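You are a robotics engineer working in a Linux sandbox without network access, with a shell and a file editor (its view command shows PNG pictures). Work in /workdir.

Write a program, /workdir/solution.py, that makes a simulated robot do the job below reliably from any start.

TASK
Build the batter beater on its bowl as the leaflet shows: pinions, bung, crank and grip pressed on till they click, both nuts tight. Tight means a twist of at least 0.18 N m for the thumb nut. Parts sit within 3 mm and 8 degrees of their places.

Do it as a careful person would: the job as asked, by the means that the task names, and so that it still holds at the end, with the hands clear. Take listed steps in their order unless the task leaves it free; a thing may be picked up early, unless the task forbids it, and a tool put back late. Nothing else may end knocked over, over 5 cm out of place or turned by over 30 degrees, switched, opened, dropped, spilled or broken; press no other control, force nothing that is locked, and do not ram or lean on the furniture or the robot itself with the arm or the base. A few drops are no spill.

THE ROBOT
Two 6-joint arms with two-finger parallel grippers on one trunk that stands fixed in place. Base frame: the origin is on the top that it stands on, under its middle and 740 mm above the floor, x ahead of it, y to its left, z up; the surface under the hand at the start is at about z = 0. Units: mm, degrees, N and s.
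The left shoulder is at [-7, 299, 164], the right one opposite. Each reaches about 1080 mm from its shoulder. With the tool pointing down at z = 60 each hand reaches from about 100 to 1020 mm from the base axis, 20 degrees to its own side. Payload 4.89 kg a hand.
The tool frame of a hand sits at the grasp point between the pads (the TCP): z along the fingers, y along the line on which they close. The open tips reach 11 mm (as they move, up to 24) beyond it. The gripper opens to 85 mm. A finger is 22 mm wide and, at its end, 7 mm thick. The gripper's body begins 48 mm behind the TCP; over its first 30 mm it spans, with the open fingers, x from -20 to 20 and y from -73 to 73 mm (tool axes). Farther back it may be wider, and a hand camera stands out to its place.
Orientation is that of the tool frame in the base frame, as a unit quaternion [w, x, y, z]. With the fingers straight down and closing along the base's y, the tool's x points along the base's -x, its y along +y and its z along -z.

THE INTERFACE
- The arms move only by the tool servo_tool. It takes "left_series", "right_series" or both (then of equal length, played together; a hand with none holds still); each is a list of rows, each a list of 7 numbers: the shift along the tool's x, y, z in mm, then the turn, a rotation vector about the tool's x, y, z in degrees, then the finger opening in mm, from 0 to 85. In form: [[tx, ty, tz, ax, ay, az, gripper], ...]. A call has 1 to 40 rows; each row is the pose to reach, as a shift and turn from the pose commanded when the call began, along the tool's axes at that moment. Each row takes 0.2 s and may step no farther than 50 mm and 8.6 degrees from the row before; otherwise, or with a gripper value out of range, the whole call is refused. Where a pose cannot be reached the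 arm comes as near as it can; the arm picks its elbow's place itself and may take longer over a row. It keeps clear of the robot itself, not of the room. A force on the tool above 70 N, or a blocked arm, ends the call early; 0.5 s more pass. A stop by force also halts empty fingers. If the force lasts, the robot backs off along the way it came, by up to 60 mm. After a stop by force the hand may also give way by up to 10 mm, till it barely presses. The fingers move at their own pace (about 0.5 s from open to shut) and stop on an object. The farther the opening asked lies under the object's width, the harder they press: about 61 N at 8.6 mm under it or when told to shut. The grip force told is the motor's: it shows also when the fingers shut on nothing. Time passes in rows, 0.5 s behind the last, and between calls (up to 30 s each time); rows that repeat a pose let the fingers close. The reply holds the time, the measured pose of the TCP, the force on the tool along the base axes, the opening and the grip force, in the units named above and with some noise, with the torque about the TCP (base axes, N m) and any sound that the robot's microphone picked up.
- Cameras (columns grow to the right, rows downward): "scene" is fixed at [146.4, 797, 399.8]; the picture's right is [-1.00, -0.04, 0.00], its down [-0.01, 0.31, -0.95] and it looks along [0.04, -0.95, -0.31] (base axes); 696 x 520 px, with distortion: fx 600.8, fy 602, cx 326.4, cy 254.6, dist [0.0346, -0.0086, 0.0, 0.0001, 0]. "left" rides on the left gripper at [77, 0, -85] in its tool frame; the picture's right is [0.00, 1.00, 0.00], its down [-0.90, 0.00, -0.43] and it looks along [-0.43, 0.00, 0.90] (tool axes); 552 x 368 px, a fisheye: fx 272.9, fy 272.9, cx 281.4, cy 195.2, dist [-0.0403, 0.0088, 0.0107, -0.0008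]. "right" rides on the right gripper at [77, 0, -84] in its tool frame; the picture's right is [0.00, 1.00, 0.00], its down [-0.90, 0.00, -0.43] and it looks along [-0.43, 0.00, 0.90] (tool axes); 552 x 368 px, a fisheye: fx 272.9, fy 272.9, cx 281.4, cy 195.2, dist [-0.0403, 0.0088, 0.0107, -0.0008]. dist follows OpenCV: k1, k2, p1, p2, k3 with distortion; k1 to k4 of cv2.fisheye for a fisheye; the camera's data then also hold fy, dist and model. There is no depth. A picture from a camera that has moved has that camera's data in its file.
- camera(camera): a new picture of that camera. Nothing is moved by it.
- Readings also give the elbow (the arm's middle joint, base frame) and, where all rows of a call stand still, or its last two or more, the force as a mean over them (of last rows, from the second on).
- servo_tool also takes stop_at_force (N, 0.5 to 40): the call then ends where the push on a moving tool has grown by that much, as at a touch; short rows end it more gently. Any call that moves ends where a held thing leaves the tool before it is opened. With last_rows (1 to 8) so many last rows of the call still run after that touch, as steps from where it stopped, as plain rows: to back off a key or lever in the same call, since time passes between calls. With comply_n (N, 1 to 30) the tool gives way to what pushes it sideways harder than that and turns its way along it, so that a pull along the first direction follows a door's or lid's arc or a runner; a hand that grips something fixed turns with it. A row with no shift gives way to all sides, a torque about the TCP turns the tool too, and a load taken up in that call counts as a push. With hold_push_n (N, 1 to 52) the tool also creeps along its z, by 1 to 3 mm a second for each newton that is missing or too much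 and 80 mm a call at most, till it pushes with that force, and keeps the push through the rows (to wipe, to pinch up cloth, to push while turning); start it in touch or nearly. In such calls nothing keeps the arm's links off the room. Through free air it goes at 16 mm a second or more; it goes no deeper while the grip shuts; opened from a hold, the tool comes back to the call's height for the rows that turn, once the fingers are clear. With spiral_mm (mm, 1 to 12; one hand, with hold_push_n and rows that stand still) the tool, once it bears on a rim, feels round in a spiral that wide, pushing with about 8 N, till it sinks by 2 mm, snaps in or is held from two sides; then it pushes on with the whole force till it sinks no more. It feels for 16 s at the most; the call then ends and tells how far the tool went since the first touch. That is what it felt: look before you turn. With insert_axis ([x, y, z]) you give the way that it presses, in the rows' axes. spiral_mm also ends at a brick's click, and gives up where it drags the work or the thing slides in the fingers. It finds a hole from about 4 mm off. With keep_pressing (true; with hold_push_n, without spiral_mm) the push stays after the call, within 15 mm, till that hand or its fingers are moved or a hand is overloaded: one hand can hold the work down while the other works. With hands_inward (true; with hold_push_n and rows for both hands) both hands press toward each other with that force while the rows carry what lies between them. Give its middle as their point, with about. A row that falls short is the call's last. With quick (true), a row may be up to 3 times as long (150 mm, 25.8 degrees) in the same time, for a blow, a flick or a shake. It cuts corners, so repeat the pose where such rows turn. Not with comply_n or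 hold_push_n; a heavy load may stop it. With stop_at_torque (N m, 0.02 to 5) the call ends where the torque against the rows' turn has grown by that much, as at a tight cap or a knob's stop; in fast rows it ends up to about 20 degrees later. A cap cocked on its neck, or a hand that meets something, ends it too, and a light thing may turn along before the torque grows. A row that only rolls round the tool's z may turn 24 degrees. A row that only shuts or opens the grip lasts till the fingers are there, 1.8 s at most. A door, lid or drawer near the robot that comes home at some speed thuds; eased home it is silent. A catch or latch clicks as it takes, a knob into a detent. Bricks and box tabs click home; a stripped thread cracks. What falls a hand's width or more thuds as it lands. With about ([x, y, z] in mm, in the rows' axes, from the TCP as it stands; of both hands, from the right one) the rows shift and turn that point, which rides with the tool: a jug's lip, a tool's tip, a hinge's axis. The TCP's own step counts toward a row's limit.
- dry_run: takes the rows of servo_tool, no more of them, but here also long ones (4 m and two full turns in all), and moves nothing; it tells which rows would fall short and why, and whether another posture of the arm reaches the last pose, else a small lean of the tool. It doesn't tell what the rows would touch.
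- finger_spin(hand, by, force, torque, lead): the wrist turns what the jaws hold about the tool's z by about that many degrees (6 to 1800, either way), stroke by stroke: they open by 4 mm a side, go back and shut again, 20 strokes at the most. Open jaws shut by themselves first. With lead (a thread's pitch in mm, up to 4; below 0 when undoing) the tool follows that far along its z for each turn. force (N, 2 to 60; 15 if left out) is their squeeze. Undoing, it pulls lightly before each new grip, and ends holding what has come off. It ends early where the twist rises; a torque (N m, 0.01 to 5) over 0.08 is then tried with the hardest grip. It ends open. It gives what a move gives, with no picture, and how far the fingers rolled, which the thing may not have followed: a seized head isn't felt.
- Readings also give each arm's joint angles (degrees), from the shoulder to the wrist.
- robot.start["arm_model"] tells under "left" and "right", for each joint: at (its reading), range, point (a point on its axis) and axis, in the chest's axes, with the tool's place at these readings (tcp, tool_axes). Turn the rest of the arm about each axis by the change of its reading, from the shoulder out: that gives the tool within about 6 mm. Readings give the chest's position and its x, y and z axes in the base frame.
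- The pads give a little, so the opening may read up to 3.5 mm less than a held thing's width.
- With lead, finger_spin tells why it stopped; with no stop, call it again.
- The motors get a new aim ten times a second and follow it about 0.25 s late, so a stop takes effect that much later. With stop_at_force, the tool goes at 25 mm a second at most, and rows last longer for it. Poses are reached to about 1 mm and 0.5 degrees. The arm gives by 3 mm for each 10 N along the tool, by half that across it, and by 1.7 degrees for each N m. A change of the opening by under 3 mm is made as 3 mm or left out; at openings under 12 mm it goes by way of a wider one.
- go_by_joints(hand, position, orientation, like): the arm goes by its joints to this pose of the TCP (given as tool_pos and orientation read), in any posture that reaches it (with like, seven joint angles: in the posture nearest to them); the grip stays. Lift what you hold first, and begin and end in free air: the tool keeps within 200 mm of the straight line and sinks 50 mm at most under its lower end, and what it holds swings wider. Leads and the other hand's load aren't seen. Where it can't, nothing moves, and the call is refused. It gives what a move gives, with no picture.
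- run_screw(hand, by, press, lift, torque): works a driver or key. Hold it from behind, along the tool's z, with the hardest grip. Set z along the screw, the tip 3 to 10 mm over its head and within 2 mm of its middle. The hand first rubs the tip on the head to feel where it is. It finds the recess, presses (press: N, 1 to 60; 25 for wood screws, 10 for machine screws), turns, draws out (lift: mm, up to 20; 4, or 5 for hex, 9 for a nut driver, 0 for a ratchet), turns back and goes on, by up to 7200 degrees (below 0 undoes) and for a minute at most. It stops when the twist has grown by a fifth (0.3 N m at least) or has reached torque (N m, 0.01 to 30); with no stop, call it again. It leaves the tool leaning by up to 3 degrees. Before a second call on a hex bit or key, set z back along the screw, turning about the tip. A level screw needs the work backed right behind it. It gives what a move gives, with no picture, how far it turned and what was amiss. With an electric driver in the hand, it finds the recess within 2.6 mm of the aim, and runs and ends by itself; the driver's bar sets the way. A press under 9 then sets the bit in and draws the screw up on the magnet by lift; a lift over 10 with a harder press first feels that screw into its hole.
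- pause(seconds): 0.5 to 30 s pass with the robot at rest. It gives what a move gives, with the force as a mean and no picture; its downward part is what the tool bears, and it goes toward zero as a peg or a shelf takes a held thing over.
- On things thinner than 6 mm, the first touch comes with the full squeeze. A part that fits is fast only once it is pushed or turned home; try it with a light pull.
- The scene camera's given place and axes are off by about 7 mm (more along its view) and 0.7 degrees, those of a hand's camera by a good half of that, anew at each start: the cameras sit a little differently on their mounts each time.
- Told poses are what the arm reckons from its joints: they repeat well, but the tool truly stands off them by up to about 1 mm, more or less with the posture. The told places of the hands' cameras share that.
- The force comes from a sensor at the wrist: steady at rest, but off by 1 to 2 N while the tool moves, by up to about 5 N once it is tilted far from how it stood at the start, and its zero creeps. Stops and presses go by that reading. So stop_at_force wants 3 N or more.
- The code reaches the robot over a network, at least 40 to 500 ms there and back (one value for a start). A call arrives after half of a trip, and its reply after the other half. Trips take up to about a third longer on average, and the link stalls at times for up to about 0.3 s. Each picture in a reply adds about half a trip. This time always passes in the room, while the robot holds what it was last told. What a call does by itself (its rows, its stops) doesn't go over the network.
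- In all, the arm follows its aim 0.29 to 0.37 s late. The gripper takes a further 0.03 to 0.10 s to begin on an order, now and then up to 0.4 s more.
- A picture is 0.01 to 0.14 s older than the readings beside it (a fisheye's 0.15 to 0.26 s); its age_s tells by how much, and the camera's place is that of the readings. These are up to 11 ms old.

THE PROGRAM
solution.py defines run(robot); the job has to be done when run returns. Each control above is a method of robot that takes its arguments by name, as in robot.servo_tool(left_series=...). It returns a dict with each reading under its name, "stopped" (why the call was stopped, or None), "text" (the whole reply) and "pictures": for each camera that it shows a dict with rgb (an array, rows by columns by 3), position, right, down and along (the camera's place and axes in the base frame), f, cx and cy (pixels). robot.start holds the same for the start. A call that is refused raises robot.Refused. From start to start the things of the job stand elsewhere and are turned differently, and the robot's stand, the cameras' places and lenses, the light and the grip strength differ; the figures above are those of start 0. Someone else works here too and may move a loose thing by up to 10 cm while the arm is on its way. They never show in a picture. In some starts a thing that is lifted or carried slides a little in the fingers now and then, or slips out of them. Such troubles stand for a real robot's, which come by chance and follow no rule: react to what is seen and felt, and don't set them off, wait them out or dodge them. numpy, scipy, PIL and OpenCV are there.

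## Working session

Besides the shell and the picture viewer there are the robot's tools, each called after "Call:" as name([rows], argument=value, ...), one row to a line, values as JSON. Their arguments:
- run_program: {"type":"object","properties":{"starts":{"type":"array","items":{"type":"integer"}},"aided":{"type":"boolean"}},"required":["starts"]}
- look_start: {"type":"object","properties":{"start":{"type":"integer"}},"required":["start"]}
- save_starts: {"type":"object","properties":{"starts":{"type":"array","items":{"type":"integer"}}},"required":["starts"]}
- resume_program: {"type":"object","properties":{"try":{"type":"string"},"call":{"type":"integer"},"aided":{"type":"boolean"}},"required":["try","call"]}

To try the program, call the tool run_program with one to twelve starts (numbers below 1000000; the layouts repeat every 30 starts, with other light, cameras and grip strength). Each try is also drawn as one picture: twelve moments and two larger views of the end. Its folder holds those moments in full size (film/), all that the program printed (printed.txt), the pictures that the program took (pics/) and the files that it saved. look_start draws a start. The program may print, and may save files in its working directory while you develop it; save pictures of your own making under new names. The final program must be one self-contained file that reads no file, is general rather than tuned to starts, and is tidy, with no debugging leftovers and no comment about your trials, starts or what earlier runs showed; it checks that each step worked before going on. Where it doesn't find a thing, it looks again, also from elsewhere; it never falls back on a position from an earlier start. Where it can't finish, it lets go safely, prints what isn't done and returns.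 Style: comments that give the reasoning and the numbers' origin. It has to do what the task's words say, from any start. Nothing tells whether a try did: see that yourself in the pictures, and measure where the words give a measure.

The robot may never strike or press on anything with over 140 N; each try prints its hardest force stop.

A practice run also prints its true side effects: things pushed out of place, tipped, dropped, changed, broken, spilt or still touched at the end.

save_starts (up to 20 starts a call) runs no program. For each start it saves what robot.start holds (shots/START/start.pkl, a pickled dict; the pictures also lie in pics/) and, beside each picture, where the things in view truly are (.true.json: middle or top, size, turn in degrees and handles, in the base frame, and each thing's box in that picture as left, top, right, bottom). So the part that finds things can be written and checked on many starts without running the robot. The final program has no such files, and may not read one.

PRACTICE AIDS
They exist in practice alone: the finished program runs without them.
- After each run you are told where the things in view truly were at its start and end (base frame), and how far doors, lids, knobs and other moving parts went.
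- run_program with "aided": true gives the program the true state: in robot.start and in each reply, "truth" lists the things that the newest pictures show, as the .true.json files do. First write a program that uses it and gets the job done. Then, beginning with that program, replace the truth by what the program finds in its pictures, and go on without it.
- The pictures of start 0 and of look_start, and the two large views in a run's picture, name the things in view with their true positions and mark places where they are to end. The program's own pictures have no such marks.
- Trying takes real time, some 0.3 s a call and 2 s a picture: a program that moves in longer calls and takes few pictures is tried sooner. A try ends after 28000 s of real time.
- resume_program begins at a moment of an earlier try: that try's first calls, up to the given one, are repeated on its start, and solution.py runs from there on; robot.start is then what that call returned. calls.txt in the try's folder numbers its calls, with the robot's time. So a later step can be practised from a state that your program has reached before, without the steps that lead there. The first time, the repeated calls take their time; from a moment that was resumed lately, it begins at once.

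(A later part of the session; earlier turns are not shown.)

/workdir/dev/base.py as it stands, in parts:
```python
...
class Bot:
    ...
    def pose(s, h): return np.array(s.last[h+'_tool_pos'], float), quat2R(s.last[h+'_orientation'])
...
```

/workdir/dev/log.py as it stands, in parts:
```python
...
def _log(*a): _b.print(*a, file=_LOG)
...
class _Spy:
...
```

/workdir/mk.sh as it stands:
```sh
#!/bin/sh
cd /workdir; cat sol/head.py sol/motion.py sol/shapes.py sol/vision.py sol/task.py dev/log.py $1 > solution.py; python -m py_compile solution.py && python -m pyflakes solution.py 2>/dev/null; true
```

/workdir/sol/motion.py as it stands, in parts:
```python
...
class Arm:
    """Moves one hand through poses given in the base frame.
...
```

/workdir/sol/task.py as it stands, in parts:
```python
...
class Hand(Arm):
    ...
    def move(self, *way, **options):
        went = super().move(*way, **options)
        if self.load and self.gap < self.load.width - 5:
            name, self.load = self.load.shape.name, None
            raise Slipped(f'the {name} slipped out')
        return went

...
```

```bash
cd /workdir && grep -l finger_spin dev/*.py runs/*/solution.py | head -20; awk '/-- tighten/{c++} c==1' runs/026_start14/log.txt | awk '/====/{exit} {print}' | cut -c1-190 | (head -16; echo ...; tail -32); grep -h "work True\|====" runs/026_start14/log.txt | tail -22 | cut -c1-150
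```

```text
dev/log.py
runs/017_start0/solution.py
runs/020_start12/solution.py
runs/020_start16/solution.py
runs/020_start17/solution.py
runs/020_start22/solution.py
runs/020_start25/solution.py
runs/020_start3/solution.py
runs/020_start4/solution.py
runs/020_start9/solution.py
runs/021_start16/solution.py
runs/022_start16/solution.py
runs/023_start16/solution.py
runs/024_start16/solution.py
runs/025_start16/solution.py
runs/026_start14/solution.py
runs/026_start16/solution.py
runs/026_start4/solution.py
runs/026_start9/solution.py
-- tighten
  l 771s #445 [213.6, -27.8, 186.9, -55.0, -0.5, -0.1] err [0.4, -0.4, -0.0, -0.0, -0.5, -0.1] F [-0.6, 0.1, 0.9] Mz 0.01 gap 32.8 0.0 {'opening': 33.2}  
  l 773s #446 [213.5, -28.0, 161.9, -55.0, -0.3, -0.2] err [0.3, -0.6, -0.0] F [-0.5, 0.2, 1.0] Mz 0.02 gap 32.8 0.0 {'stop_at_force': 5}  
  l 774s #447 [213.5, -28.0, 162.2, -55.0, -0.3, -0.2] err [] F [0.0, 0.2, 1.6] Mz 0.02 gap 25.3 48.8 {'opening': 0}  
  l 777s #448 [213.1, -27.5, 161.7, -222.2, -0.3, -0.2] err [-0.1, -0.1, -0.2, -0.2] F [-1.1, 1.9, 5.6] Mz 0.04 gap 25.3 48.7 {'hold_push_n': 6, 'stop_at_torque': 0.1}  
  l 779s #449 [213.1, -27.5, 162.0, -222.1, -0.4, -0.2] err [-0.1, -0.1, 0.0, -0.1, -0.4, -0.2] F [-0.7, 0.6, 0.8] Mz -0.01 gap 25.3 48.4   
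  l 782s #450 [213.4, -27.7, 162.8, -222.1, -0.3, 0.2] err [] F [-0.6, 0.1, 0.4] Mz 0.0 gap 33.9 0.0 {'opening': 33.2}  
  l 785s #451 [213.4, -27.7, 162.7, -55.1, 0.2, 0.2] err [0.2, -0.3, 0.7, -0.1] F [-0.4, 0.2, 0.4] Mz 0.01 gap 33.9 0.0   
  l 786s #452 [213.4, -27.7, 162.7, -55.3, 0.1, 0.1] err [0.2, -0.3, 0.7, -0.3, 0.1, 0.1] F [-0.4, 0.1, 0.4] Mz 0.02 gap 33.9 0.0   
  l 788s #453 [213.4, -27.7, 162.8, -55.3, 0.1, 0.1] err [] F [-0.4, 0.3, 0.9] Mz 0.0 gap 25.6 48.3 {'opening': 0}  
  l 791s #454 [213.5, -28.8, 162.3, -222.2, -0.1, 0.1] err [0.3, -1.4, 0.3, -0.2] F [0.3, -1.4, 5.2] Mz 0.04 gap 25.6 48.7 {'hold_push_n': 6, 'stop_at_torque': 0.1}  
  l 792s #455 [213.3, -27.7, 162.3, -222.2, -0.3, 0.0] err [0.1, -0.3, -0.3, -0.2, -0.3, 0.0] F [1.3, -0.6, 0.7] Mz 0.04 gap 25.6 48.7   
  l 793s #456 [213.3, -27.7, 162.2, -222.2, -0.3, 0.0] err [] F [-0.3, 0.1, 0.7] Mz 0.02 gap 33.6 0.1 {'opening': 33.2}  
  l 796s #457 [213.3, -27.7, 162.2, -55.2, 0.2, 0.1] err [0.1, -0.3, -0.4, -0.2] F [-0.6, 0.1, 0.5] Mz 0.0 gap 33.6 0.0   
  l 797s #458 [213.3, -27.8, 162.2, -55.3, 0.2, 0.1] err [0.1, -0.4, -0.4, -0.3, 0.2, 0.1] F [-0.2, 0.1, 0.7] Mz -0.01 gap 33.6 0.0   
  l 799s #459 [213.4, -27.8, 162.3, -55.3, 0.2, 0.1] err [] F [0.0, 0.1, 1.1] Mz -0.01 gap 25.9 48.8 {'opening': 0}  
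...
  l 890s #506 [213.2, -27.7, 158.9, -55.2, 0.2, 0.1] err [0.0, -0.3, -0.4, -0.2, 0.2, 0.1] F [-0.5, -0.2, 0.6] Mz 0.02 gap 33.3 0.0   
  l 892s #507 [213.2, -27.7, 159.0, -55.2, 0.2, 0.1] err [] F [-0.3, -0.3, 0.9] Mz 0.02 gap 25.9 49.6 {'opening': 0}  
  l 895s #508 [213.5, -27.9, 158.7, -221.9, -0.0, 0.0] err [0.3, -0.5, -0.6, 0.1] F [-0.3, -0.1, 13.1] Mz 0.05 gap 25.9 49.1 {'hold_push_n': 14, 'stop_at_torque': 0.1}  
  l 896s #509 [213.4, -27.3, 158.5, -221.9, -0.1, -0.0] err [0.2, 0.1, -0.5, 0.1, -0.1, -0.0] F [1.6, -1.2, 1.0] Mz 0.04 gap 25.9 48.5   
  l 897s #510 [213.4, -27.3, 158.4, -221.9, -0.1, -0.0] err [] F [-0.3, 0.3, 0.6] Mz 0.03 gap 33.6 0.0 {'opening': 33.2}  
  l 900s #511 [213.3, -27.2, 158.4, -55.0, 0.2, 0.2] err [0.1, 0.2, -0.6, -0.0] F [-0.2, 0.1, 0.9] Mz 0.02 gap 33.6 0.0   
  l 901s #512 [213.3, -27.2, 158.4, -55.2, 0.2, 0.2] err [0.1, 0.2, -0.6, -0.2, 0.2, 0.2] F [-0.5, -0.3, 0.9] Mz 0.01 gap 33.6 0.0   
  l 903s #513 [213.4, -27.2, 158.5, -55.2, 0.2, 0.2] err [] F [0.1, 0.2, 1.1] Mz 0.01 gap 24.8 49.0 {'opening': 0}  
  l 907s #514 [213.7, -27.4, 158.0, -221.9, -0.0, 0.1] err [0.5, 0.0, -1.0, 0.1] F [-1.8, 3.1, 13.8] Mz 0.05 gap 24.8 48.6 {'hold_push_n': 14, 'stop_at_torque': 0.1}  
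  l 908s #515 [213.7, -27.4, 158.0, -222.1, -0.0, 0.1] err [0.5, 0.0, -0.3, -0.1, -0.0, 0.1] F [-0.1, 0.3, 1.4] Mz 0.01 gap 24.8 49.0   
  l 909s #516 [213.7, -27.4, 159.0, -222.1, -0.0, 0.1] err [] F [-0.2, 0.1, 0.9] Mz 0.01 gap 33.9 0.1 {'opening': 33.2}  
  l 912s #517 [213.5, -27.3, 158.4, -54.9, 0.2, 0.1] err [0.3, 0.1, 0.1, 0.1] F [-0.4, -0.2, 0.4] Mz 0.0 gap 33.9 0.1   
  l 913s #518 [213.5, -27.3, 158.3, -55.0, 0.2, 0.1] err [0.3, 0.1, 0.0, -0.0, 0.2, 0.1] F [-0.2, 0.2, 0.8] Mz -0.01 gap 33.9 0.2   
  l 914s #519 [213.5, -27.3, 158.4, -55.0, 0.2, 0.1] err [] F [-0.2, 0.4, 1.2] Mz 0.0 gap 25.6 49.3 {'opening': 0}  
  l 919s #520 [213.9, -27.6, 158.0, -207.3, -0.0, 0.0] err [0.7, -0.2, -0.3, 14.7] F [-0.3, 0.2, 1.3] Mz -0.07 gap 25.6 48.8 {'hold_push_n': 14, 'stop_at_torque': 0.1} {'stopped in row 9': '
  l 920s #521 [213.9, -27.6, 158.0, -207.1, -0.0, 0.0] err [0.7, -0.2, -0.3, 0.6, -0.0, 0.0] F [-0.4, 0.5, 1.2] Mz -0.03 gap 25.6 49.1   
  l 921s #522 [213.8, -27.7, 157.8, -207.1, -0.0, 0.0] err [] F [-0.2, 0.0, 1.0] Mz 0.02 gap 33.6 0.0 {'opening': 33.2}  
  l 924s #523 [213.7, -27.6, 157.8, -54.5, 0.2, 0.2] err [0.5, -0.2, -0.5, 0.5] F [-0.2, -0.2, 0.8] Mz 0.01 gap 33.6 0.0   
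  l 925s #524 [213.7, -27.6, 157.8, -54.6, 0.2, 0.2] err [0.5, -0.2, -0.5, 0.4, 0.2, 0.2] F [-0.1, -0.1, 0.7] Mz 0.01 gap 33.6 0.0   
  l 927s #525 [213.7, -27.5, 157.9, -54.6, 0.2, 0.2] err [] F [-0.2, 0.6, 1.1] Mz 0.0 gap 24.8 49.4 {'opening': 0}  
  l 929s #526 [214.0, -27.7, 157.9, -54.7, 0.3, 0.2] err [] F [-3.0, 5.7, 26.5] Mz -0.02 gap 24.8 48.6 {'hold_push_n': 26}  
  l 930s #527 [214.2, -27.9, 157.8, -57.4, 0.3, 0.2] err [1.0, -0.5, 10.2, 0.6] F [-2.7, 3.6, 25.4] Mz 0.08 gap 24.8 48.6 {'hold_push_n': 26}  
  l 932s #528 [214.2, -27.9, 158.1, -60.5, 0.3, 0.2] err [1.0, -0.5, 10.2, 0.3] F [-0.1, 5.2, 25.4] Mz 0.11 gap 24.8 48.9 {'hold_push_n': 26}  
  l 934s #529 [214.5, -28.2, 158.1, -63.3, 0.3, 0.2] err [1.3, -0.8, 9.9, 0.4] F [-1.9, 3.2, 25.4] Mz 0.13 gap 24.8 48.7 {'hold_push_n': 26}  
  l 936s #530 [214.7, -28.3, 158.1, -66.3, 0.1, 0.2] err [1.5, -0.9, 9.9, 0.4] F [-2.0, 3.4, 24.8] Mz 0.16 gap 24.8 49.2 {'hold_push_n': 26}  
  l 938s #531 [215.0, -28.7, 157.9, -69.2, 0.3, 0.2] err [1.8, -1.3, 9.5, 0.5] F [-1.7, 3.3, 25.7] Mz 0.15 gap 24.8 49.0 {'hold_push_n': 26}  
  l 940s #532 [214.9, -28.8, 157.9, -72.2, 0.3, 0.4] err [1.7, -1.4, 10.0, 0.4] F [1.6, 2.3, 24.7] Mz 0.23 gap 24.8 48.8 {'hold_push_n': 26}  
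  l 942s #533 [215.0, -28.9, 157.9, -75.2, 0.4, 0.3] err [1.8, -1.5, 9.6, 0.4] F [-0.8, 0.6, 25.0] Mz 0.25 gap 24.8 48.9 {'hold_push_n': 26}  
  l 943s #534 [215.0, -28.9, 157.9, -78.1, 0.4, 0.3] err [1.8, -1.5, 9.8, 0.5] F [-0.6, 0.8, 27.4] Mz 0.26 gap 24.8 48.9 {'hold_push_n': 26}  
  l 945s #535 [215.1, -29.0, 157.9, -80.9, 0.3, 0.3] err [1.9, -1.6, 10.7, 0.6] F [-0.6, 0.3, 24.8] Mz 0.27 gap 24.8 48.9 {'hold_push_n': 26}  
  l 946s #536 [214.1, -27.8, 158.0, -81.2, 0.2, 0.3] err [0.9, -0.4, -0.2] F [0.8, -2.0, 0.7] Mz 0.07 gap 24.8 48.8   
  l 948s #537 [214.0, -27.7, 158.0, -81.8, 0.1, 0.2] err [] F [-0.3, -0.1, 0.3] Mz 0.0 gap 32.8 0.0 {'opening': 32.8}  
* work True [167.29, -23.94, 93.6, 0.08, 0.03, -4.46] like 0.64 [([167.0, -23.0, 109.0], -95.0, 0)]
==== thumb nut (46, 0) t=712 #411
* work True [167.53, -24.08, 93.34, -0.06, 0.11, -4.39] like 0.70 [([167.0, -23.0, 109.0], -95.0, 0)]
* work True [167.42, -23.91, 93.94, -0.17, -0.06, -4.25] like 0.71 [([167.0, -23.0, 109.0], -95.0, 0)]
* work True [167.29, -24.05, 93.42, -0.0, 0.01, -4.23] like 0.70 [([167.0, -23.0, 109.0], -95.0, 0)]
==== thumb nut (-46, 0) t=948 #537
* work True [168.75, -20.2, 93.07, -0.16, 0.04, -9.32] like 0.64 [([168.0, -20.0, 109.0], -100.0, 0)]
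* work True [168.87, -19.02, 93.83, -0.12, -0.0, -9.14] like 0.70 [([168.0, -20.0, 109.0], -100.0, 0)]
* work True [169.12, -19.3, 93.62, -0.14, -0.04, -9.15] like 0.70 [([168.0, -20.0, 109.0], -100.0, 0)]
* work True [168.75, -19.52, 93.91, -0.11, 0.06, -8.98] like 0.68 [([168.0, -20.0, 109.0], -99.0, 0)]
==== crank (0, 0) t=1225 #677
* work True [166.75, -27.15, 93.58, -0.11, -0.18, -18.78] like 0.68 [([167.0, -27.0, 109.0], -109.0, 0)]
* work True [166.95, -27.17, 93.99, -0.16, -0.05, -18.87] like 0.68 [([167.0, -27.0, 109.0], -109.0, 0)]
* work True [167.25, -27.17, 93.83, -0.15, -0.04, -18.79] like 0.68 [([167.0, -27.0, 109.0], -109.0, 0)]
==== crank (0, 0) t=1358 #742
* work True [167.15, -26.9, 93.6, -0.15, -0.0, -18.82] like 0.70 [([167.0, -27.0, 109.0], -109.0, 0)]
* work True [167.32, -27.04, 93.77, -0.21, -0.04, -18.79] like 0.70 [([167.0, -27.0, 109.0], -109.0, 0)]
* work True [167.01, -26.87, 93.81, -0.09, -0.03, -18.85] like 0.70 [([167.0, -27.0, 109.0], -109.0, 0)]
==== grip (0, -48.3) t=1398 #761
* work True [167.03, -26.98, 93.53, -0.14, -0.11, -18.82] like 0.67 [([167.0, -27.0, 109.0], -109.0, 0)]
* work True [166.91, -27.09, 93.63, -0.14, -0.03, -18.83] like 0.69 [([167.0, -27.0, 109.0], -109.0, 0)]
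* work True [166.92, -26.83, 93.56, 0.0, -0.15, -18.87] like 0.62 [([167.0, -27.0, 109.0], -109.0, 0)]
```

```bash
cd /workdir && grep -n "finger_spin" runs/017_start0/solution.py | head; grep -c finger_spin runs/*/calls.txt | grep -v ":0"; for s in 4 9 16; do echo start $s; awk '/-- tighten/{c=1} /====/{c=0} c' runs/026_start$s/log.txt | grep "STOP\|push_n': 26" | sed -E 's/.*#([0-9]+) \[([^]]*)\].*F (\[[^]]*\]) Mz (\S+).*/\1 [\2] \3 \4/' ; done
```

```text
118:    rep = l.read(l.r.finger_spin(hand=l.h, **kw)); l.aim = l.pose.copy(); l.opening = l.gap
runs/017_start0/calls.txt:3
runs/018_start0/calls.txt:3
runs/019_start0/calls.txt:3
start 4
497 [213.8, 40.4, 159.1, -215.2, 0.1, -0.1] [0.2, 1.6, 1.7] -0.17
503 [214.2, 40.1, 159.2, -54.9, -0.3, -0.0] [-3.9, 5.9, 26.4] -0.07
504 [214.7, 39.8, 158.8, -57.7, 0.1, -0.1] [-3.3, 6.1, 26.2] -0.05
505 [214.7, 39.8, 158.1, -60.4, 0.2, -0.3] [-2.3, 3.8, 24.7] 0.09
506 [215.0, 39.5, 157.8, -63.3, 0.2, -0.0] [-2.3, 3.8, 25.4] 0.17
507 [215.0, 39.4, 157.7, -66.1, 0.3, -0.1] [-0.6, 1.2, 24.7] 0.18
508 [215.1, 39.3, 157.6, -69.1, 0.1, -0.2] [-1.1, 1.0, 24.8] 0.19
509 [215.0, 39.2, 157.6, -72.2, 0.0, 0.2] [-0.8, 2.0, 27.6] 0.22
510 [215.0, 39.1, 157.6, -75.0, -0.1, 0.1] [-0.7, 1.0, 25.1] 0.22
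511 [215.0, 39.1, 157.5, -78.1, 0.3, 0.2] [-0.4, 1.1, 25.1] 0.32
612 [123.4, 50.0, 162.6, -213.0, -0.1, -0.1] [-0.6, 0.2, 2.6] -0.16
618 [123.2, 50.1, 162.9, -54.8, -0.1, 0.1] [-3.1, 6.3, 24.6] 0.01
619 [123.5, 49.6, 162.5, -57.3, 0.2, -0.1] [-3.7, 7.2, 26.8] 0.06
620 [123.5, 49.4, 162.1, -60.2, 0.2, 0.1] [-1.3, 4.6, 25.9] 0.18
621 [123.6, 49.3, 162.0, -62.9, 0.3, 0.0] [-1.7, 4.7, 26.2] 0.18
622 [123.9, 49.2, 162.1, -66.0, 0.2, -0.1] [-2.3, 4.6, 26.4] 0.2
623 [124.0, 49.0, 162.0, -69.0, 0.2, 0.1] [-1.6, 4.3, 26.0] 0.21
624 [124.6, 48.7, 161.8, -72.0, 0.2, 0.1] [-0.6, 4.7, 25.9] 0.18
625 [124.6, 48.7, 161.5, -75.0, 0.6, 0.2] [0.0, 1.4, 25.3] 0.2
626 [124.5, 48.8, 160.8, -78.1, 0.6, 0.3] [1.5, -1.2, 22.6] 0.19
627 [124.4, 48.9, 160.3, -81.0, 0.6, 0.4] [-0.5, 3.0, 25.4] 0.18
628 [124.3, 48.6, 160.0, -84.1, 0.5, 0.5] [0.9, 1.0, 24.9] 0.25
629 [124.2, 48.6, 159.6, -86.9, 0.5, 0.5] [0.0, 3.1, 26.2] 0.26
630 [124.2, 48.6, 158.9, -90.2, 0.4, 0.4] [-0.5, 2.7, 27.8] 0.34
start 9
488 [207.2, -12.8, 158.4, -214.1, -0.2, -0.1] [-0.9, 1.6, 0.7] -0.15
494 [207.4, -13.0, 158.3, -55.0, 0.2, 0.1] [-3.8, 5.8, 25.2] -0.09
495 [207.8, -13.4, 157.6, -57.5, 0.6, -0.1] [-3.9, 5.8, 25.0] 0.03
496 [208.3, -13.6, 157.3, -60.5, 0.6, -0.1] [-3.4, 3.4, 27.2] 0.14
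497 [208.3, -13.9, 157.2, -63.3, 0.4, -0.0] [-0.6, 5.0, 24.9] 0.17
498 [208.5, -14.0, 157.2, -66.4, 0.4, -0.2] [-3.6, 3.8, 27.1] 0.17
499 [208.5, -14.3, 157.2, -69.4, 0.5, 0.1] [-0.7, 4.7, 24.5] 0.2
500 [208.4, -14.4, 157.1, -72.3, 0.4, 0.2] [0.5, 3.0, 26.2] 0.25
501 [208.4, -14.5, 157.1, -75.0, 0.5, 0.3] [0.2, 2.5, 26.0] 0.25
502 [208.5, -14.5, 157.1, -78.4, 0.4, 0.2] [-2.6, 0.8, 25.9] 0.32
618 [115.7, -8.3, 159.9, -212.6, 0.1, -0.1] [-0.2, -1.1, -0.4] -0.1
624 [115.6, -8.4, 159.8, -54.9, -0.0, 0.0] [-3.8, 6.4, 25.5] -0.03
625 [115.7, -8.5, 159.6, -57.5, 0.1, -0.1] [-2.7, 4.2, 27.5] 0.16
626 [115.8, -8.5, 159.4, -60.5, 0.2, -0.1] [-2.5, 3.4, 25.3] 0.21
627 [116.0, -8.6, 159.4, -63.3, -0.0, -0.2] [-3.2, 4.5, 28.0] 0.22
628 [116.2, -8.6, 159.3, -66.5, 0.1, -0.2] [-3.0, 4.1, 27.8] 0.22
629 [116.4, -8.6, 159.0, -69.5, 0.2, -0.0] [-2.5, 3.7, 24.9] 0.23
630 [116.5, -8.8, 158.9, -72.6, 0.5, 0.3] [1.9, 0.7, 22.8] 0.15
631 [116.5, -9.3, 158.8, -75.6, 0.3, 0.2] [1.1, 3.1, 26.5] 0.24
632 [116.5, -9.2, 158.3, -78.6, 0.4, 0.2] [-1.5, 3.0, 27.6] 0.24
633 [116.5, -8.8, 157.8, -81.5, 0.5, 0.1] [-2.2, 3.3, 25.3] 0.25
634 [116.8, -9.1, 157.6, -84.5, 0.6, 0.2] [0.9, 2.5, 24.8] 0.21
635 [116.7, -9.3, 157.2, -87.3, 0.3, -0.0] [-1.6, 2.8, 27.7] 0.23
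636 [116.6, -9.2, 156.7, -90.5, 0.4, 0.1] [-0.8, 0.6, 24.0] 0.32
start 16
683 [214.4, -15.7, 156.7, -211.2, -0.2, -0.1] [0.0, 0.2, 0.3] -0.15
689 [214.8, -15.6, 156.7, -54.9, 0.2, -0.2] [-3.5, 5.7, 25.0] -0.05
690 [215.1, -15.8, 156.8, -57.4, 0.3, -0.1] [-1.0, 5.3, 25.1] 0.2
691 [215.2, -16.1, 156.7, -60.2, 0.6, -0.1] [-2.1, 5.8, 27.6] 0.19
692 [215.8, -16.5, 156.6, -63.4, 0.6, -0.1] [-2.0, 2.0, 25.0] 0.19
693 [216.0, -16.7, 156.5, -66.3, 0.4, 0.1] [-0.9, 2.3, 24.8] 0.24
694 [216.0, -16.8, 156.4, -69.2, 0.6, 0.1] [0.8, 2.7, 26.8] 0.24
695 [215.9, -16.9, 156.2, -72.0, 0.8, 0.3] [1.2, 1.4, 23.9] 0.25
696 [215.9, -17.1, 155.8, -75.2, 0.8, 0.1] [0.9, 2.3, 26.9] 0.27
812 [126.0, -38.4, 162.0, -214.2, -0.1, -0.0] [-0.3, -0.3, 1.8] -0.16
818 [125.6, -38.5, 162.4, -54.9, 0.3, 0.3] [-3.2, 4.8, 25.5] 0.03
819 [125.9, -38.7, 162.3, -57.2, 0.2, 0.1] [-2.9, 5.7, 25.8] 0.16
820 [126.0, -38.8, 162.3, -60.3, 0.4, -0.0] [-3.1, 5.9, 27.7] 0.18
821 [126.2, -38.7, 162.3, -63.0, 0.6, -0.1] [-3.3, 2.5, 24.6] 0.23
822 [126.1, -38.7, 162.2, -66.1, 0.5, 0.2] [-1.3, 3.1, 26.4] 0.16
823 [127.0, -38.8, 162.0, -69.1, 0.5, 0.1] [-0.6, 2.6, 26.6] 0.2
824 [127.2, -39.1, 161.8, -72.2, 0.6, 0.3] [2.0, 2.4, 26.1] 0.25
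825 [127.2, -39.4, 161.3, -75.2, 0.3, 0.2] [3.2, 0.6, 25.2] 0.11
826 [127.3, -39.6, 160.8, -78.2, 0.4, 0.3] [3.7, 0.9, 24.2] 0.09
827 [127.3, -39.7, 160.3, -81.7, 0.6, 0.4] [0.3, -1.1, 24.0] 0.1
828 [127.1, -39.7, 159.6, -84.3, 0.3, 0.3] [-0.8, 2.6, 27.5] 0.1
829 [127.1, -39.8, 159.0, -87.5, 0.7, 0.3] [-0.8, 2.7, 23.8] -0.02
830 [126.8, -40.0, 158.3, -91.0, 0.6, 0.5] [2.1, -1.9, 22.4] -0.2
831 [126.9, -39.7, 157.5, -93.8, 0.6, 0.5] [0.6, -3.6, 20.9] -0.06
832 [126.9, -39.7, 156.6, -96.3, 0.6, 0.5] [-1.5, -0.8, 22.9] 0.11
833 [127.1, -40.1, 156.1, -99.4, 0.5, 0.8] [2.3, -1.9, 24.0] 0.11
```

```bash
cd /workdir && sed -n 108,175p runs/017_start0/solution.py | cut -c1-220; grep -i -A3 "spin" runs/017_start0/printed.txt | cut -c1-400 | head -30; for r in 018 019; do tail -25 runs/${r}_start0/printed.txt | cut -c1-220; done
```

```text
def tippress(a, tag, name, local, topz, opening, D, yaw=-90):
    C, d = D; xy = C+rot2(d, local)
    a.go([*xy, topz+24+40, yaw+d, 0, 0], grip=opening); a.to(xy, topz+24+8, step=10)
    a.z(topz+24-3, step=2, stop_at_force=4)
    for f in (15, 25, 35, 45, 52):
        rep = a.still(5, hold_push_n=f)
        if 'heard' in rep: break
    a.z(a.pose[2]+6, step=10); a.z(a.pose[2]+60); a.snap(tag+'_pressed', [name, 'deck'])
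    return deck(a)
def spin(l, **kw):
    rep = l.read(l.r.finger_spin(hand=l.h, **kw)); l.aim = l.pose.copy(); l.opening = l.gap
    l.show(f'spin {kw} {np.round(l.pose, 1).tolist()}'); print(rep['text'][rep['text'].find('chest axes'):], rep[l.h+'_joint angles']); return rep
def run(robot):
    l = Arm(robot, 'left', -60)
    spin(l, by=1080, force=15, torque=0.25, lead=1.25); l.snap('s0', ['nut', 'deck', 'bowl'])
    spin(l, by=1080, force=15, torque=0.25, lead=1.25); l.snap('s1', ['nut', 'deck', 'bowl'])
    spin(l, by=180, force=15, torque=0.25, lead=1.25); l.snap('s2', ['nut', 'deck', 'bowl'])
539.4 l spin {'by': 1080, 'force': 15, 'torque': 0.25, 'lead': 1.25} [200.5, -11.4, 159.5, -209.3, 0.0, -0.1] err [0.0, 0.0, 0.0, 0.0, 0.0, 0.0] F [-0.1, -0.6, 0.1] M [0.07, -0.03, -0.01] gap 38.1 0.1 {'fingers rolled': 1050.0, 'strokes': 7} 
chest axes: [[1.0, 0.0, 0.0], [0.0, 1.0, 0.0], [0.0, 0.0, 1.0]]
fingers rolled: 1050.0
strokes: 7 [54.9, -1.4, 0.0, 120.0, 118.5, 90.1, -154.4]
--
601.5 l spin {'by': 1080, 'force': 15, 'torque': 0.25, 'lead': 1.25} [200.8, -12.5, 157.7, -209.7, -0.9, -0.0] err [0.0, 0.0, 0.0, 0.0, 0.0, 0.0] F [0.4, -0.4, 0.2] M [0.06, 0.07, -0.01] gap 38.1 0.2 {'fingers rolled': 900.0, 'strokes': 6} 
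chest axes: [[1.0, 0.0, 0.0], [0.0, 1.0, 0.0], [0.0, 0.0, 1.0]]
fingers rolled: 900.0
strokes: 6 [55.0, -1.5, 0.0, 120.6, 119.9, 90.3, -154.5]
--
619.3 l spin {'by': 180, 'force': 15, 'torque': 0.25, 'lead': 1.25} [200.2, -12.4, 156.9, -209.3, -0.9, -0.1] err [0.0, 0.0, 0.0, 0.0, 0.0, 0.0] F [-0.2, -0.5, 0.4] M [0.08, -0.05, 0.0] gap 38.1 0.1 {'fingers rolled': 180.0, 'strokes': 2} 
chest axes: [[1.0, 0.0, 0.0], [0.0, 1.0, 0.0], [0.0, 0.0, 1.0]]
fingers rolled: 180.0
strokes: 2 [55.2, -1.4, 0.0, 120.6, 119.9, 90.5, -154.1]
638.2 l press [201.8, -14.4, 155.7, -115.5, 0.4, 0.8] {'hold_push_n': 18} err [0.8, -1.4, 0.0, 0.5, 0.4, 0.8] F [1.0, -0.4, 17.7] M [0.22, 0.07, 0.34] gap 24.8 60.7  
639.8 l press [201.7, -14.6, 155.6, -123.7, 0.2, 0.9] {'hold_push_n': 18} err [0.7, -1.6, -0.1, 0.3, 0.2, 0.9] F [-2.0, -0.3, 20.3] M [0.24, 0.12, 0.29] gap 24.8 60.5  
      T whisking bowl [157.0, -7.0, 44.0] yaw -97.0 tilt 0 [0.0, 88.0] 
      T gear deck [157.0, -6.0, 109.0] yaw -100.0 tilt 0 [80.0, 138.0] 
      T thumb nut [202.0, -15.0, 136.0] yaw -122.0 tilt 0 [129.0, 143.0] 
641.8 l press [201.8, -14.7, 155.6, -131.3, 0.2, 0.9] {'hold_push_n': 18} err [0.8, -1.7, 0.0, 0.7, 0.2, 0.9] F [0.9, -2.3, 19.5] M [0.02, 0.14, 0.33] gap 24.8 60.6  
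643.3 l press [201.6, -14.3, 155.6, -139.4, -0.0, 0.9] {'hold_push_n': 18} err [0.6, -1.3, 0.0, 0.6, -0.0, 0.9] F [-0.7, -0.2, 20.5] M [0.27, 0.14, 0.37] gap 24.8 60.5  
      T whisking bowl [160.0, 4.0, 44.0] yaw -111.0 tilt 0 [0.0, 88.0] 
      T gear deck [160.0, 5.0, 109.0] yaw -115.0 tilt 0 [80.0, 138.0] 
      T thumb nut [202.0, -14.0, 136.0] yaw -138.0 tilt 0 [129.0, 143.0] 
645.4 l press [201.7, -14.5, 155.5, -147.4, -0.1, 0.9] {'hold_push_n': 18} err [0.7, -1.5, -0.1, 0.6, -0.1, 0.9] F [-0.3, -3.2, 17.2] M [0.05, 0.07, 0.29] gap 24.8 60.6  
647.0 l press [201.4, -14.4, 155.5, -155.9, -0.3, 0.9] {'hold_push_n': 18} err [0.4, -1.4, 0.0, 0.1, -0.3, 0.9] F [-2.9, -0.4, 20.5] M [0.3, 0.09, 0.23] gap 24.8 60.4  
      T whisking bowl [166.0, 15.0, 44.0] yaw -126.0 tilt 0 [0.0, 88.0] 
      T gear deck [166.0, 15.0, 109.0] yaw -130.0 tilt 0 [80.0, 138.0] 
      T thumb nut [202.0, -15.0, 136.0] yaw -154.0 tilt 0 [129.0, 143.0] 
649.0 l press [201.8, -14.9, 155.5, -163.4, -0.4, 0.7] {'hold_push_n': 18} err [0.8, -1.9, 0.0, 0.6, -0.4, 0.7] F [0.7, -1.3, 17.5] M [0.0, 0.08, 0.42] gap 24.8 60.3  
650.6 l press [201.4, -14.6, 155.4, -171.3, -0.5, 0.8] {'hold_push_n': 18} err [0.4, -1.6, -0.1, 0.7, -0.5, 0.8] F [-2.9, -2.7, 20.2] M [0.02, 0.06, 0.47] gap 24.8 60.9  
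      T whisking bowl [172.0, 20.0, 44.0] yaw -137.0 tilt 0 [0.0, 88.0] 
      T gear deck [172.0, 21.0, 109.0] yaw -141.0 tilt 0 [80.0, 138.0] 
      T thumb nut [202.0, -15.0, 136.0] yaw -170.0 tilt 0 [129.0, 143.0] 
652.6 l press [201.6, -14.8, 155.4, -179.3, -0.7, 0.7] {'hold_push_n': 18} err [0.6, -1.8, 0.0, 0.7, -0.7, 0.7] F [0.0, -2.0, 19.5] M [0.02, 0.11, 0.42] gap 24.8 61.0  
654.2 l press [201.7, -14.9, 155.4, -187.4, -0.8, 0.6] {'hold_push_n': 18} err [0.7, -1.9, 0.0, 0.6, -0.8, 0.6] F [0.8, -1.8, 16.9] M [-0.01, 0.06, 0.39] gap 24.8 60.9  
      T whisking bowl [182.0, 26.0, 44.0] yaw -152.0 tilt 0 [0.0, 88.0] 
      T gear deck [183.0, 27.0, 109.0] yaw -155.0 tilt 0 [80.0, 138.0] 
      T thumb nut [202.0, -15.0, 136.0] yaw 174.0 tilt 0 [129.0, 143.0] 
783.5 l go [157.0, -63.4, 192.2, -90.0, 0.0, 0.0] err [0.7, -1.0, 1.2, 0.6, 0.5, 1.0] F [0.3, -0.6, 3.8] M [0.04, 0.06, -0.01] gap 23.6 61.1  
   bottom at [158.4 -63.9 154.2] seat 156
      T gear deck [157.0, -13.0, 109.0] yaw -90.0 tilt 0 [80.0, 138.0] 
      T crank grip [158.0, -64.0, 171.0] yaw -90.0 tilt 0 [154.0, 187.0] 
785.4 l go [157.0, -63.4, 192.2, -90.0, 0.0, 0.0] err [0.9, -1.5, 0.1, 0.6, 0.5, 1.0] F [0.0, -0.6, 0.8] M [0.08, 0.01, 0.0] gap 29.6 0.0  
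786.8 l go [157.0, -63.4, 262.2, -90.0, 0.0, 0.0] err [-0.2, -0.5, 0.3, 0.6, 0.6, 0.9] F [0.4, -0.5, 0.2] M [0.07, 0.05, -0.02] gap 29.9 0.1  
      T gear deck [157.0, -13.0, 109.0] yaw -90.0 tilt 0 [80.0, 138.0] 
      T crank grip [158.0, -64.0, 171.0] yaw -88.0 tilt 3 [154.0, 188.0] 
788.4 l go [157.0, -63.0, 256.0, -90.0, 0.0, 0.0] err [-0.1, 0.1, -0.4, 0.6, 0.5, 0.8] F [0.3, -0.1, 0.3] M [0.02, 0.03, -0.01] gap 0.0 48.8  
790.2 l go [157.1, -63.1, 224.0, -90.0, 0.0, 0.0] err [0.6, -0.1, -0.2, 0.6, 0.5, 1.0] F [0.1, -0.6, 0.4] M [0.08, 0.01, -0.01] gap 0.0 49.2  
792.3 l go [157.1, -63.1, 213.0, -90.0, 0.0, 0.0] err [0.5, -0.2, 0.3, 0.6, 0.5, 1.0] F [0.3, -0.4, 0.5] M [0.05, 0.01, -0.01] gap 0.0 48.7  
794.3 l press [157.8, -64.0, 209.4, -89.4, 0.7, 0.9] {'hold_push_n': 15} err [0.7, -0.9, -3.6, 0.6, 0.7, 0.9] F [-0.3, 0.1, 14.5] M [0.12, 0.07, 0.0] gap 0.0 50.7  
796.3 l press [158.2, -65.4, 207.8, -89.4, 1.0, 1.1] {'hold_push_n': 25} err [1.1, -2.3, 4.1, 0.6, 1.0, 1.1] F [0.1, -1.1, 25.1] M [0.14, 0.06, 0.01] gap 0.0 50.6 {'heard': 'snap'} 
797.6 l go [157.1, -63.1, 213.8, -90.0, 0.0, 0.0] err [0.3, -0.4, -1.2, 0.6, 0.5, 1.0] F [0.4, -0.5, 0.0] M [0.08, 0.05, -0.02] gap 0.0 49.4  
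799.0 l go [157.1, -63.1, 272.6, -90.0, 0.0, 0.0] err [-0.1, -0.1, -0.1, 0.6, 0.6, 0.9] F [0.3, -0.5, -0.1] M [0.05, 0.04, -0.02] gap 0.0 48.5  
      T gear deck [157.0, -13.0, 109.0] yaw -90.0 tilt 0 [80.0, 138.0] 
      T crank grip [158.0, -64.0, 169.0] yaw -88.0 tilt 3 [152.0, 187.0] 
800.6 l go [150.0, -60.0, 300.0, -90.0, 0.0, 0.0] err [-0.4, 0.5, -0.8, 0.6, 0.6, 0.9] F [0.3, -0.5, 0.1] M [0.08, 0.04, -0.02] gap 0.0 48.8  
      T whisking bowl [157.0, -14.0, 44.0] yaw -88.0 tilt 0 [0.0, 88.0] 
      T gear deck [157.0, -13.0, 109.0] yaw -90.0 tilt 0 [80.0, 138.0] 
      T thumb nut [111.0, -13.0, 140.0] yaw -12.0 tilt 0 [133.0, 147.0] 
      T thumb nut [203.0, -13.0, 136.0] yaw -100.0 tilt 0 [129.0, 143.0] 
      T beater crank [158.0, -40.0, 157.0] yaw -89.0 tilt 3 [143.0, 171.0] 
      T crank grip [158.0, -64.0, 169.0] yaw -88.0 tilt 3 [152.0, 187.0] 
      T filler bung [117.0, -46.0, 96.0] yaw -90.0 tilt 0 [87.0, 104.0] 
```

```bash
cd /workdir && grep "#49[0-7] " runs/026_start4/log.txt | cut -c1-170; cat > dev/x2.py <<'E'


def run(robot):
    robot = _Spy(robot)
    l = Arm(robot, 'left', -55); l.opening = 0
    def show(tag):
        rep = robot.camera(camera='scene'); t = rep['truth']; t = t['things'] if isinstance(t, dict) else t
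        _log(tag, [(x['name'][-5:], x['centre'], x['yaw']) for x in t if x['name'] in ('thumb nut', 'gear deck', 'whisking bowl') and x['centre'][2] > 30])
    show('start')
    l.move([*l.aim[:3], -185], turn=20, hold_push_n=8, stop_at_torque=0.1)
    show('near')
    l.move(opening=33); l.move([*l.aim[:2], 157, -55], turn=20); l.move(opening=0)
    l.move(rest=4, hold_push_n=16)
    show('pressed')
    for i in range(22):
        l.move([*l.aim[:3], l.aim[3] - 4], turn=2, rest=2, hold_push_n=16)
        show(f'{l.pose[3]:.1f} {l.moment}')
E
./mk.sh dev/x2.py; sed -i 's/if name == .camera.:$/if name == "camera" and kw["camera"] != "scene":/' dev/log.py; ./mk.sh dev/x2.py; grep -n 'scene' dev/log.py
```

```text
  l 882s #490 [213.3, 40.5, 159.9, -55.0, 0.1, -0.1] err [] F [0.4, 0.7, 0.7] Mz 0.01 gap 25.2 47.5 {'opening': 0}  
  l 885s #491 [213.4, 40.6, 159.1, -221.7, 0.2, -0.2] err [-0.0, 0.6, -0.9, 0.3] F [-1.4, 3.2, 13.7] Mz 0.02 gap 25.2 47.9 {'hold_push_n': 14, 'stop_at_torque': 0.1}  
  l 887s #492 [213.3, 40.6, 159.4, -221.9, 0.1, -0.2] err [-0.1, 0.6, 0.0, 0.1, 0.1, -0.2] F [-0.1, 0.5, 0.4] Mz -0.02 gap 25.2 47.7   
  l 890s #493 [213.5, 40.5, 159.6, -221.9, 0.1, -0.2] err [] F [0.1, 0.3, 0.0] Mz -0.02 gap 33.2 0.0 {'opening': 33.2}  
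  l 892s #494 [213.5, 40.6, 159.4, -55.0, 0.2, -0.0] err [0.1, 0.6, 0.0, -0.0] F [0.1, 0.2, 0.1] Mz 0.01 gap 33.2 0.0   
  l 894s #495 [213.5, 40.6, 159.4, -55.0, 0.1, -0.1] err [0.1, 0.6, 0.0, -0.0, 0.1, -0.1] F [0.1, 0.7, 0.1] Mz 0.01 gap 33.2 0.0   
  l 895s #496 [213.5, 40.6, 159.5, -55.0, 0.1, -0.1] err [] F [0.3, 0.4, 0.3] Mz 0.0 gap 25.6 47.7 {'opening': 0}  
  l 898s #497 [213.8, 40.4, 159.1, -215.2, 0.1, -0.1] err [0.4, 0.4, -0.3, 6.8] F [0.2, 1.6, 1.7] Mz -0.17 gap 25.6 47.9 {'hold_push_n': 14, 'stop_at_torque': 0.1} {'stop
33:            if name == "camera" and kw["camera"] != "scene":
```

Call:
resume_program(try="026_start4", call=496, aided=true)

```text
start 4: the program ran to its end; ended at 960 s after 52 calls; force stops 0; side effects: bw nut0 is still touched; picture: runs/027_start4/film.png
truly, at the start (base frame, mm): whisking bowl middle [133.0, 44.0, 44.0], turned -93.0 degrees; wire whisk head middle [192.0, 294.0, 64.0], turned -90.0 degrees; gear deck middle [52.0, 250.0, 39.0], turned -90.0 degrees; beater bush middle [5.0, -114.0, 17.0], turned -90.0 degrees; bridge post middle [121.0, -114.0, 24.0], turned -90.0 degrees; beater bush middle [5.0, -180.0, 17.0], turned -90.0 degrees; bridge post middle [121.0, -180.0, 24.0], turned -90.0 degrees; drive gear middle [188.0, -118.0, 38.0], turned -90.0 degrees; gear bridge middle [262.0, 250.0, 15.0], turned 0.0 degrees; thumb nut middle [5.0, -246.0, 17.0], turned -90.0 degrees; small pinion middle [63.0, -180.0, 15.0], turned -90.0 degrees; thumb nut middle [63.0, -246.0, 17.0], turned -90.0 degrees; beater crank middle [258.0, -154.0, 22.0], turned -90.0 degrees; crank grip middle [185.0, -188.0, 27.0], turned -90.0 degrees; filler bung middle [185.0, -248.0, 19.0], turned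 -90.0 degrees; batter beater leaflet middle [446.0, -244.0, 133.0], turned -88.0 degrees
truly, at the end (base frame, mm): whisking bowl middle [175.0, 63.0, 44.0], turned -121.0 degrees; gear deck middle [176.0, 64.0, 109.0], turned -122.0 degrees; beater bush middle [158.0, 35.0, 95.0], turned -120.0 degrees; bridge post middle [137.0, 89.0, 107.0], turned 148.0 degrees; drive gear middle [176.0, 64.0, 130.0], turned -124.0 degrees; gear bridge middle [176.0, 64.0, 124.0], turned -122.0 degrees; small pinion middle [193.0, 92.0, 107.0], turned -121.0 degrees; thumb nut middle [215.0, 39.0, 136.0], turned -142.0 degrees; small pinion middle [158.0, 35.0, 107.0], turned -119.0 degrees; thumb nut middle [63.0, -246.0, 17.0], turned -90.0 degrees; beater crank middle [258.0, -154.0, 22.0], turned -90.0 degrees; crank grip middle [185.0, -188.0, 27.0], turned -90.0 degrees; filler bung middle [124.0, 57.0, 96.0], turned -122.0 degrees; parts board middle [130.0, 239.0, 11.0], turned -90.0 degrees; parts board middle [130.0, -180.0, 5.0], turned -90.0 degrees; batter beater leaflet middle [446.0, -244.0, 133.0], turned -88.0 degrees
```

```bash
cd /workdir; grep -v "^  l" runs/027_start4/log.txt | cut -c1-200; grep "^  l" runs/027_start4/log.txt | cut -c1-120 | awk 'NR<8 || NR%3==0'
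```

```text
start [(' bowl', [168.0, 46.0, 44.0], -96.0), (' deck', [168.0, 46.0, 109.0], -97.0), ('b nut', [214.0, 40.0, 136.0], 62.0)]
near [(' bowl', [168.0, 46.0, 44.0], -96.0), (' deck', [168.0, 46.0, 109.0], -97.0), ('b nut', [214.0, 40.0, 136.0], -68.0)]
pressed [(' bowl', [169.0, 46.0, 44.0], -96.0), (' deck', [168.0, 46.0, 109.0], -97.0), ('b nut', [214.0, 40.0, 136.0], -68.0)]
-58.8 [-0.15 -0.03  0.03] [(' bowl', [169.0, 46.0, 44.0], -96.0), (' deck', [168.0, 46.0, 109.0], -97.0), ('b nut', [214.0, 40.0, 136.0], -72.0)]
-62.7 [0.03 0.16 0.02] [(' bowl', [169.0, 46.0, 44.0], -96.0), (' deck', [168.0, 46.0, 109.0], -97.0), ('b nut', [214.0, 40.0, 136.0], -75.0)]
-66.5 [-0.1  -0.04  0.04] [(' bowl', [169.0, 46.0, 44.0], -96.0), (' deck', [168.0, 46.0, 109.0], -97.0), ('b nut', [214.0, 40.0, 136.0], -79.0)]
-70.8 [-0.1  -0.03  0.05] [(' bowl', [169.0, 46.0, 44.0], -96.0), (' deck', [168.0, 46.0, 109.0], -97.0), ('b nut', [214.0, 40.0, 136.0], -84.0)]
-74.6 [0.05 0.17 0.06] [(' bowl', [169.0, 46.0, 44.0], -96.0), (' deck', [168.0, 46.0, 109.0], -97.0), ('b nut', [214.0, 40.0, 136.0], -87.0)]
-78.7 [-0.09 -0.03  0.05] [(' bowl', [169.0, 46.0, 44.0], -96.0), (' deck', [168.0, 46.0, 109.0], -97.0), ('b nut', [214.0, 40.0, 136.0], -91.0)]
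-82.5 [0.   0.16 0.11] [(' bowl', [169.0, 46.0, 44.0], -97.0), (' deck', [168.0, 46.0, 109.0], -98.0), ('b nut', [214.0, 40.0, 136.0], -95.0)]
-86.4 [-0.02  0.1   0.13] [(' bowl', [169.0, 46.0, 44.0], -97.0), (' deck', [168.0, 46.0, 109.0], -98.0), ('b nut', [214.0, 40.0, 136.0], -99.0)]
-90.6 [-0.06  0.07  0.17] [(' bowl', [169.0, 46.0, 44.0], -97.0), (' deck', [168.0, 46.0, 109.0], -98.0), ('b nut', [214.0, 40.0, 136.0], -103.0)]
-94.5 [-0.05  0.06  0.12] [(' bowl', [169.0, 46.0, 44.0], -97.0), (' deck', [168.0, 46.0, 109.0], -98.0), ('b nut', [214.0, 40.0, 136.0], -103.0)]
-98.6 [-0.05  0.13  0.07] [(' bowl', [169.0, 46.0, 44.0], -97.0), (' deck', [168.0, 46.0, 109.0], -98.0), ('b nut', [214.0, 40.0, 136.0], -103.0)]
-102.5 [-0.04  0.06  0.17] [(' bowl', [169.0, 46.0, 44.0], -97.0), (' deck', [169.0, 46.0, 109.0], -98.0), ('b nut', [214.0, 40.0, 136.0], -104.0)]
-106.3 [0.   0.1  0.24] [(' bowl', [169.0, 46.0, 44.0], -97.0), (' deck', [169.0, 46.0, 109.0], -98.0), ('b nut', [214.0, 39.0, 136.0], -107.0)]
-110.4 [0.05 0.07 0.22] [(' bowl', [169.0, 46.0, 44.0], -98.0), (' deck', [169.0, 46.0, 109.0], -99.0), ('b nut', [214.0, 39.0, 136.0], -111.0)]
-114.3 [0.05 0.11 0.23] [(' bowl', [169.0, 46.0, 44.0], -98.0), (' deck', [169.0, 47.0, 109.0], -100.0), ('b nut', [214.0, 39.0, 136.0], -114.0)]
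-118.3 [-0.1  -0.02  0.24] [(' bowl', [169.0, 48.0, 44.0], -100.0), (' deck', [169.0, 49.0, 109.0], -102.0)]
-122.2 [-0.11 -0.08  0.27] [(' bowl', [170.0, 51.0, 44.0], -104.0), (' deck', [170.0, 51.0, 109.0], -105.0)]
-126.3 [-0.1  -0.04  0.2 ] [(' bowl', [171.0, 53.0, 44.0], -106.0), (' deck', [171.0, 53.0, 109.0], -108.0)]
-130.2 [-0.06  0.    0.23] [(' bowl', [172.0, 55.0, 44.0], -109.0), (' deck', [172.0, 56.0, 109.0], -111.0)]
-134.4 [-0.13  0.03  0.13] [(' bowl', [173.0, 58.0, 44.0], -113.0), (' deck', [173.0, 59.0, 109.0], -115.0)]
-138.2 [-0.13  0.03  0.19] [(' bowl', [174.0, 60.0, 44.0], -117.0), (' deck', [174.0, 61.0, 109.0], -118.0)]
-142.3 [-0.08 -0.01  0.2 ] [(' bowl', [175.0, 63.0, 44.0], -121.0), (' deck', [176.0, 64.0, 109.0], -122.0), ('b nut', [215.0, 39.0, 136.0], -142.0)]
  l 898s #2 [213.6, 40.4, 159.4, -184.7, 0.1, -0.1] err [0.3, -0.3, -0.4, 0.3] F [-0.7, 1.7, 8.0] Mz 0.03 gap 25.6 48.0 
  l 900s #4 [213.6, 40.4, 159.4, -184.8, 0.1, -0.1] err [] F [0.1, 0.5, 0.1] Mz 0.0 gap 33.2 0.0 {'opening': 33}  
  l 903s #5 [213.7, 40.4, 155.1, -54.9, 0.1, 0.1] err [0.4, -0.3, -1.9, 0.1] F [0.0, 0.1, 0.4] Mz 0.0 gap 33.2 0.1   
  l 904s #6 [213.7, 40.4, 155.2, -54.9, 0.1, 0.1] err [] F [0.4, 0.0, 0.8] Mz 0.0 gap 25.6 48.0 {'opening': 0}  
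  l 906s #7 [213.8, 40.3, 155.1, -55.0, 0.3, 0.0] err [] F [-0.5, 1.1, 15.9] Mz -0.01 gap 25.6 47.9 {'hold_push_n': 16} 
  l 909s #9 [213.8, 40.3, 155.1, -58.8, 0.3, 0.0] err [0.5, -0.4, 6.2, 0.2] F [-0.7, 1.5, 15.3] Mz 0.03 gap 25.6 47.6 {'
  l 911s #11 [213.8, 40.3, 155.1, -62.7, 0.3, 0.0] err [0.5, -0.4, 6.0, 0.3] F [-0.1, 0.9, 15.8] Mz 0.02 gap 25.6 47.8 {
  l 916s #15 [213.9, 40.1, 155.0, -70.8, 0.2, -0.0] err [0.6, -0.6, 7.0, 0.1] F [-0.5, 1.3, 15.3] Mz 0.05 gap 25.6 47.9 
  l 923s #21 [213.9, 40.0, 155.0, -82.5, 0.3, -0.0] err [0.6, -0.7, 7.1, 0.4] F [-0.4, 1.1, 15.8] Mz 0.11 gap 25.6 47.9 
  l 930s #27 [213.8, 39.6, 154.0, -94.5, 0.2, 0.3] err [0.5, -1.1, 5.1, 0.4] F [-0.3, 1.3, 15.7] Mz 0.12 gap 25.6 47.9 {
  l 938s #33 [213.8, 39.1, 153.4, -106.3, 0.2, 0.1] err [0.5, -1.6, 5.9, 0.6] F [-0.4, 1.0, 15.9] Mz 0.24 gap 24.8 47.7 
  l 945s #39 [213.6, 39.0, 153.2, -118.3, -0.1, 0.2] err [0.3, -1.7, 6.2, 0.4] F [0.3, -1.1, 14.9] Mz 0.24 gap 24.4 47.7
  l 952s #45 [214.1, 38.9, 153.2, -130.2, -0.1, 0.2] err [0.8, -1.8, 7.2, 0.4] F [1.0, -0.8, 17.5] Mz 0.23 gap 24.8 48.0
  l 959s #51 [214.0, 39.0, 153.1, -142.3, -0.1, 0.0] err [0.7, -1.7, 7.1, 0.3] F [-0.5, 1.1, 15.3] Mz 0.2 gap 24.8 47.7 
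```

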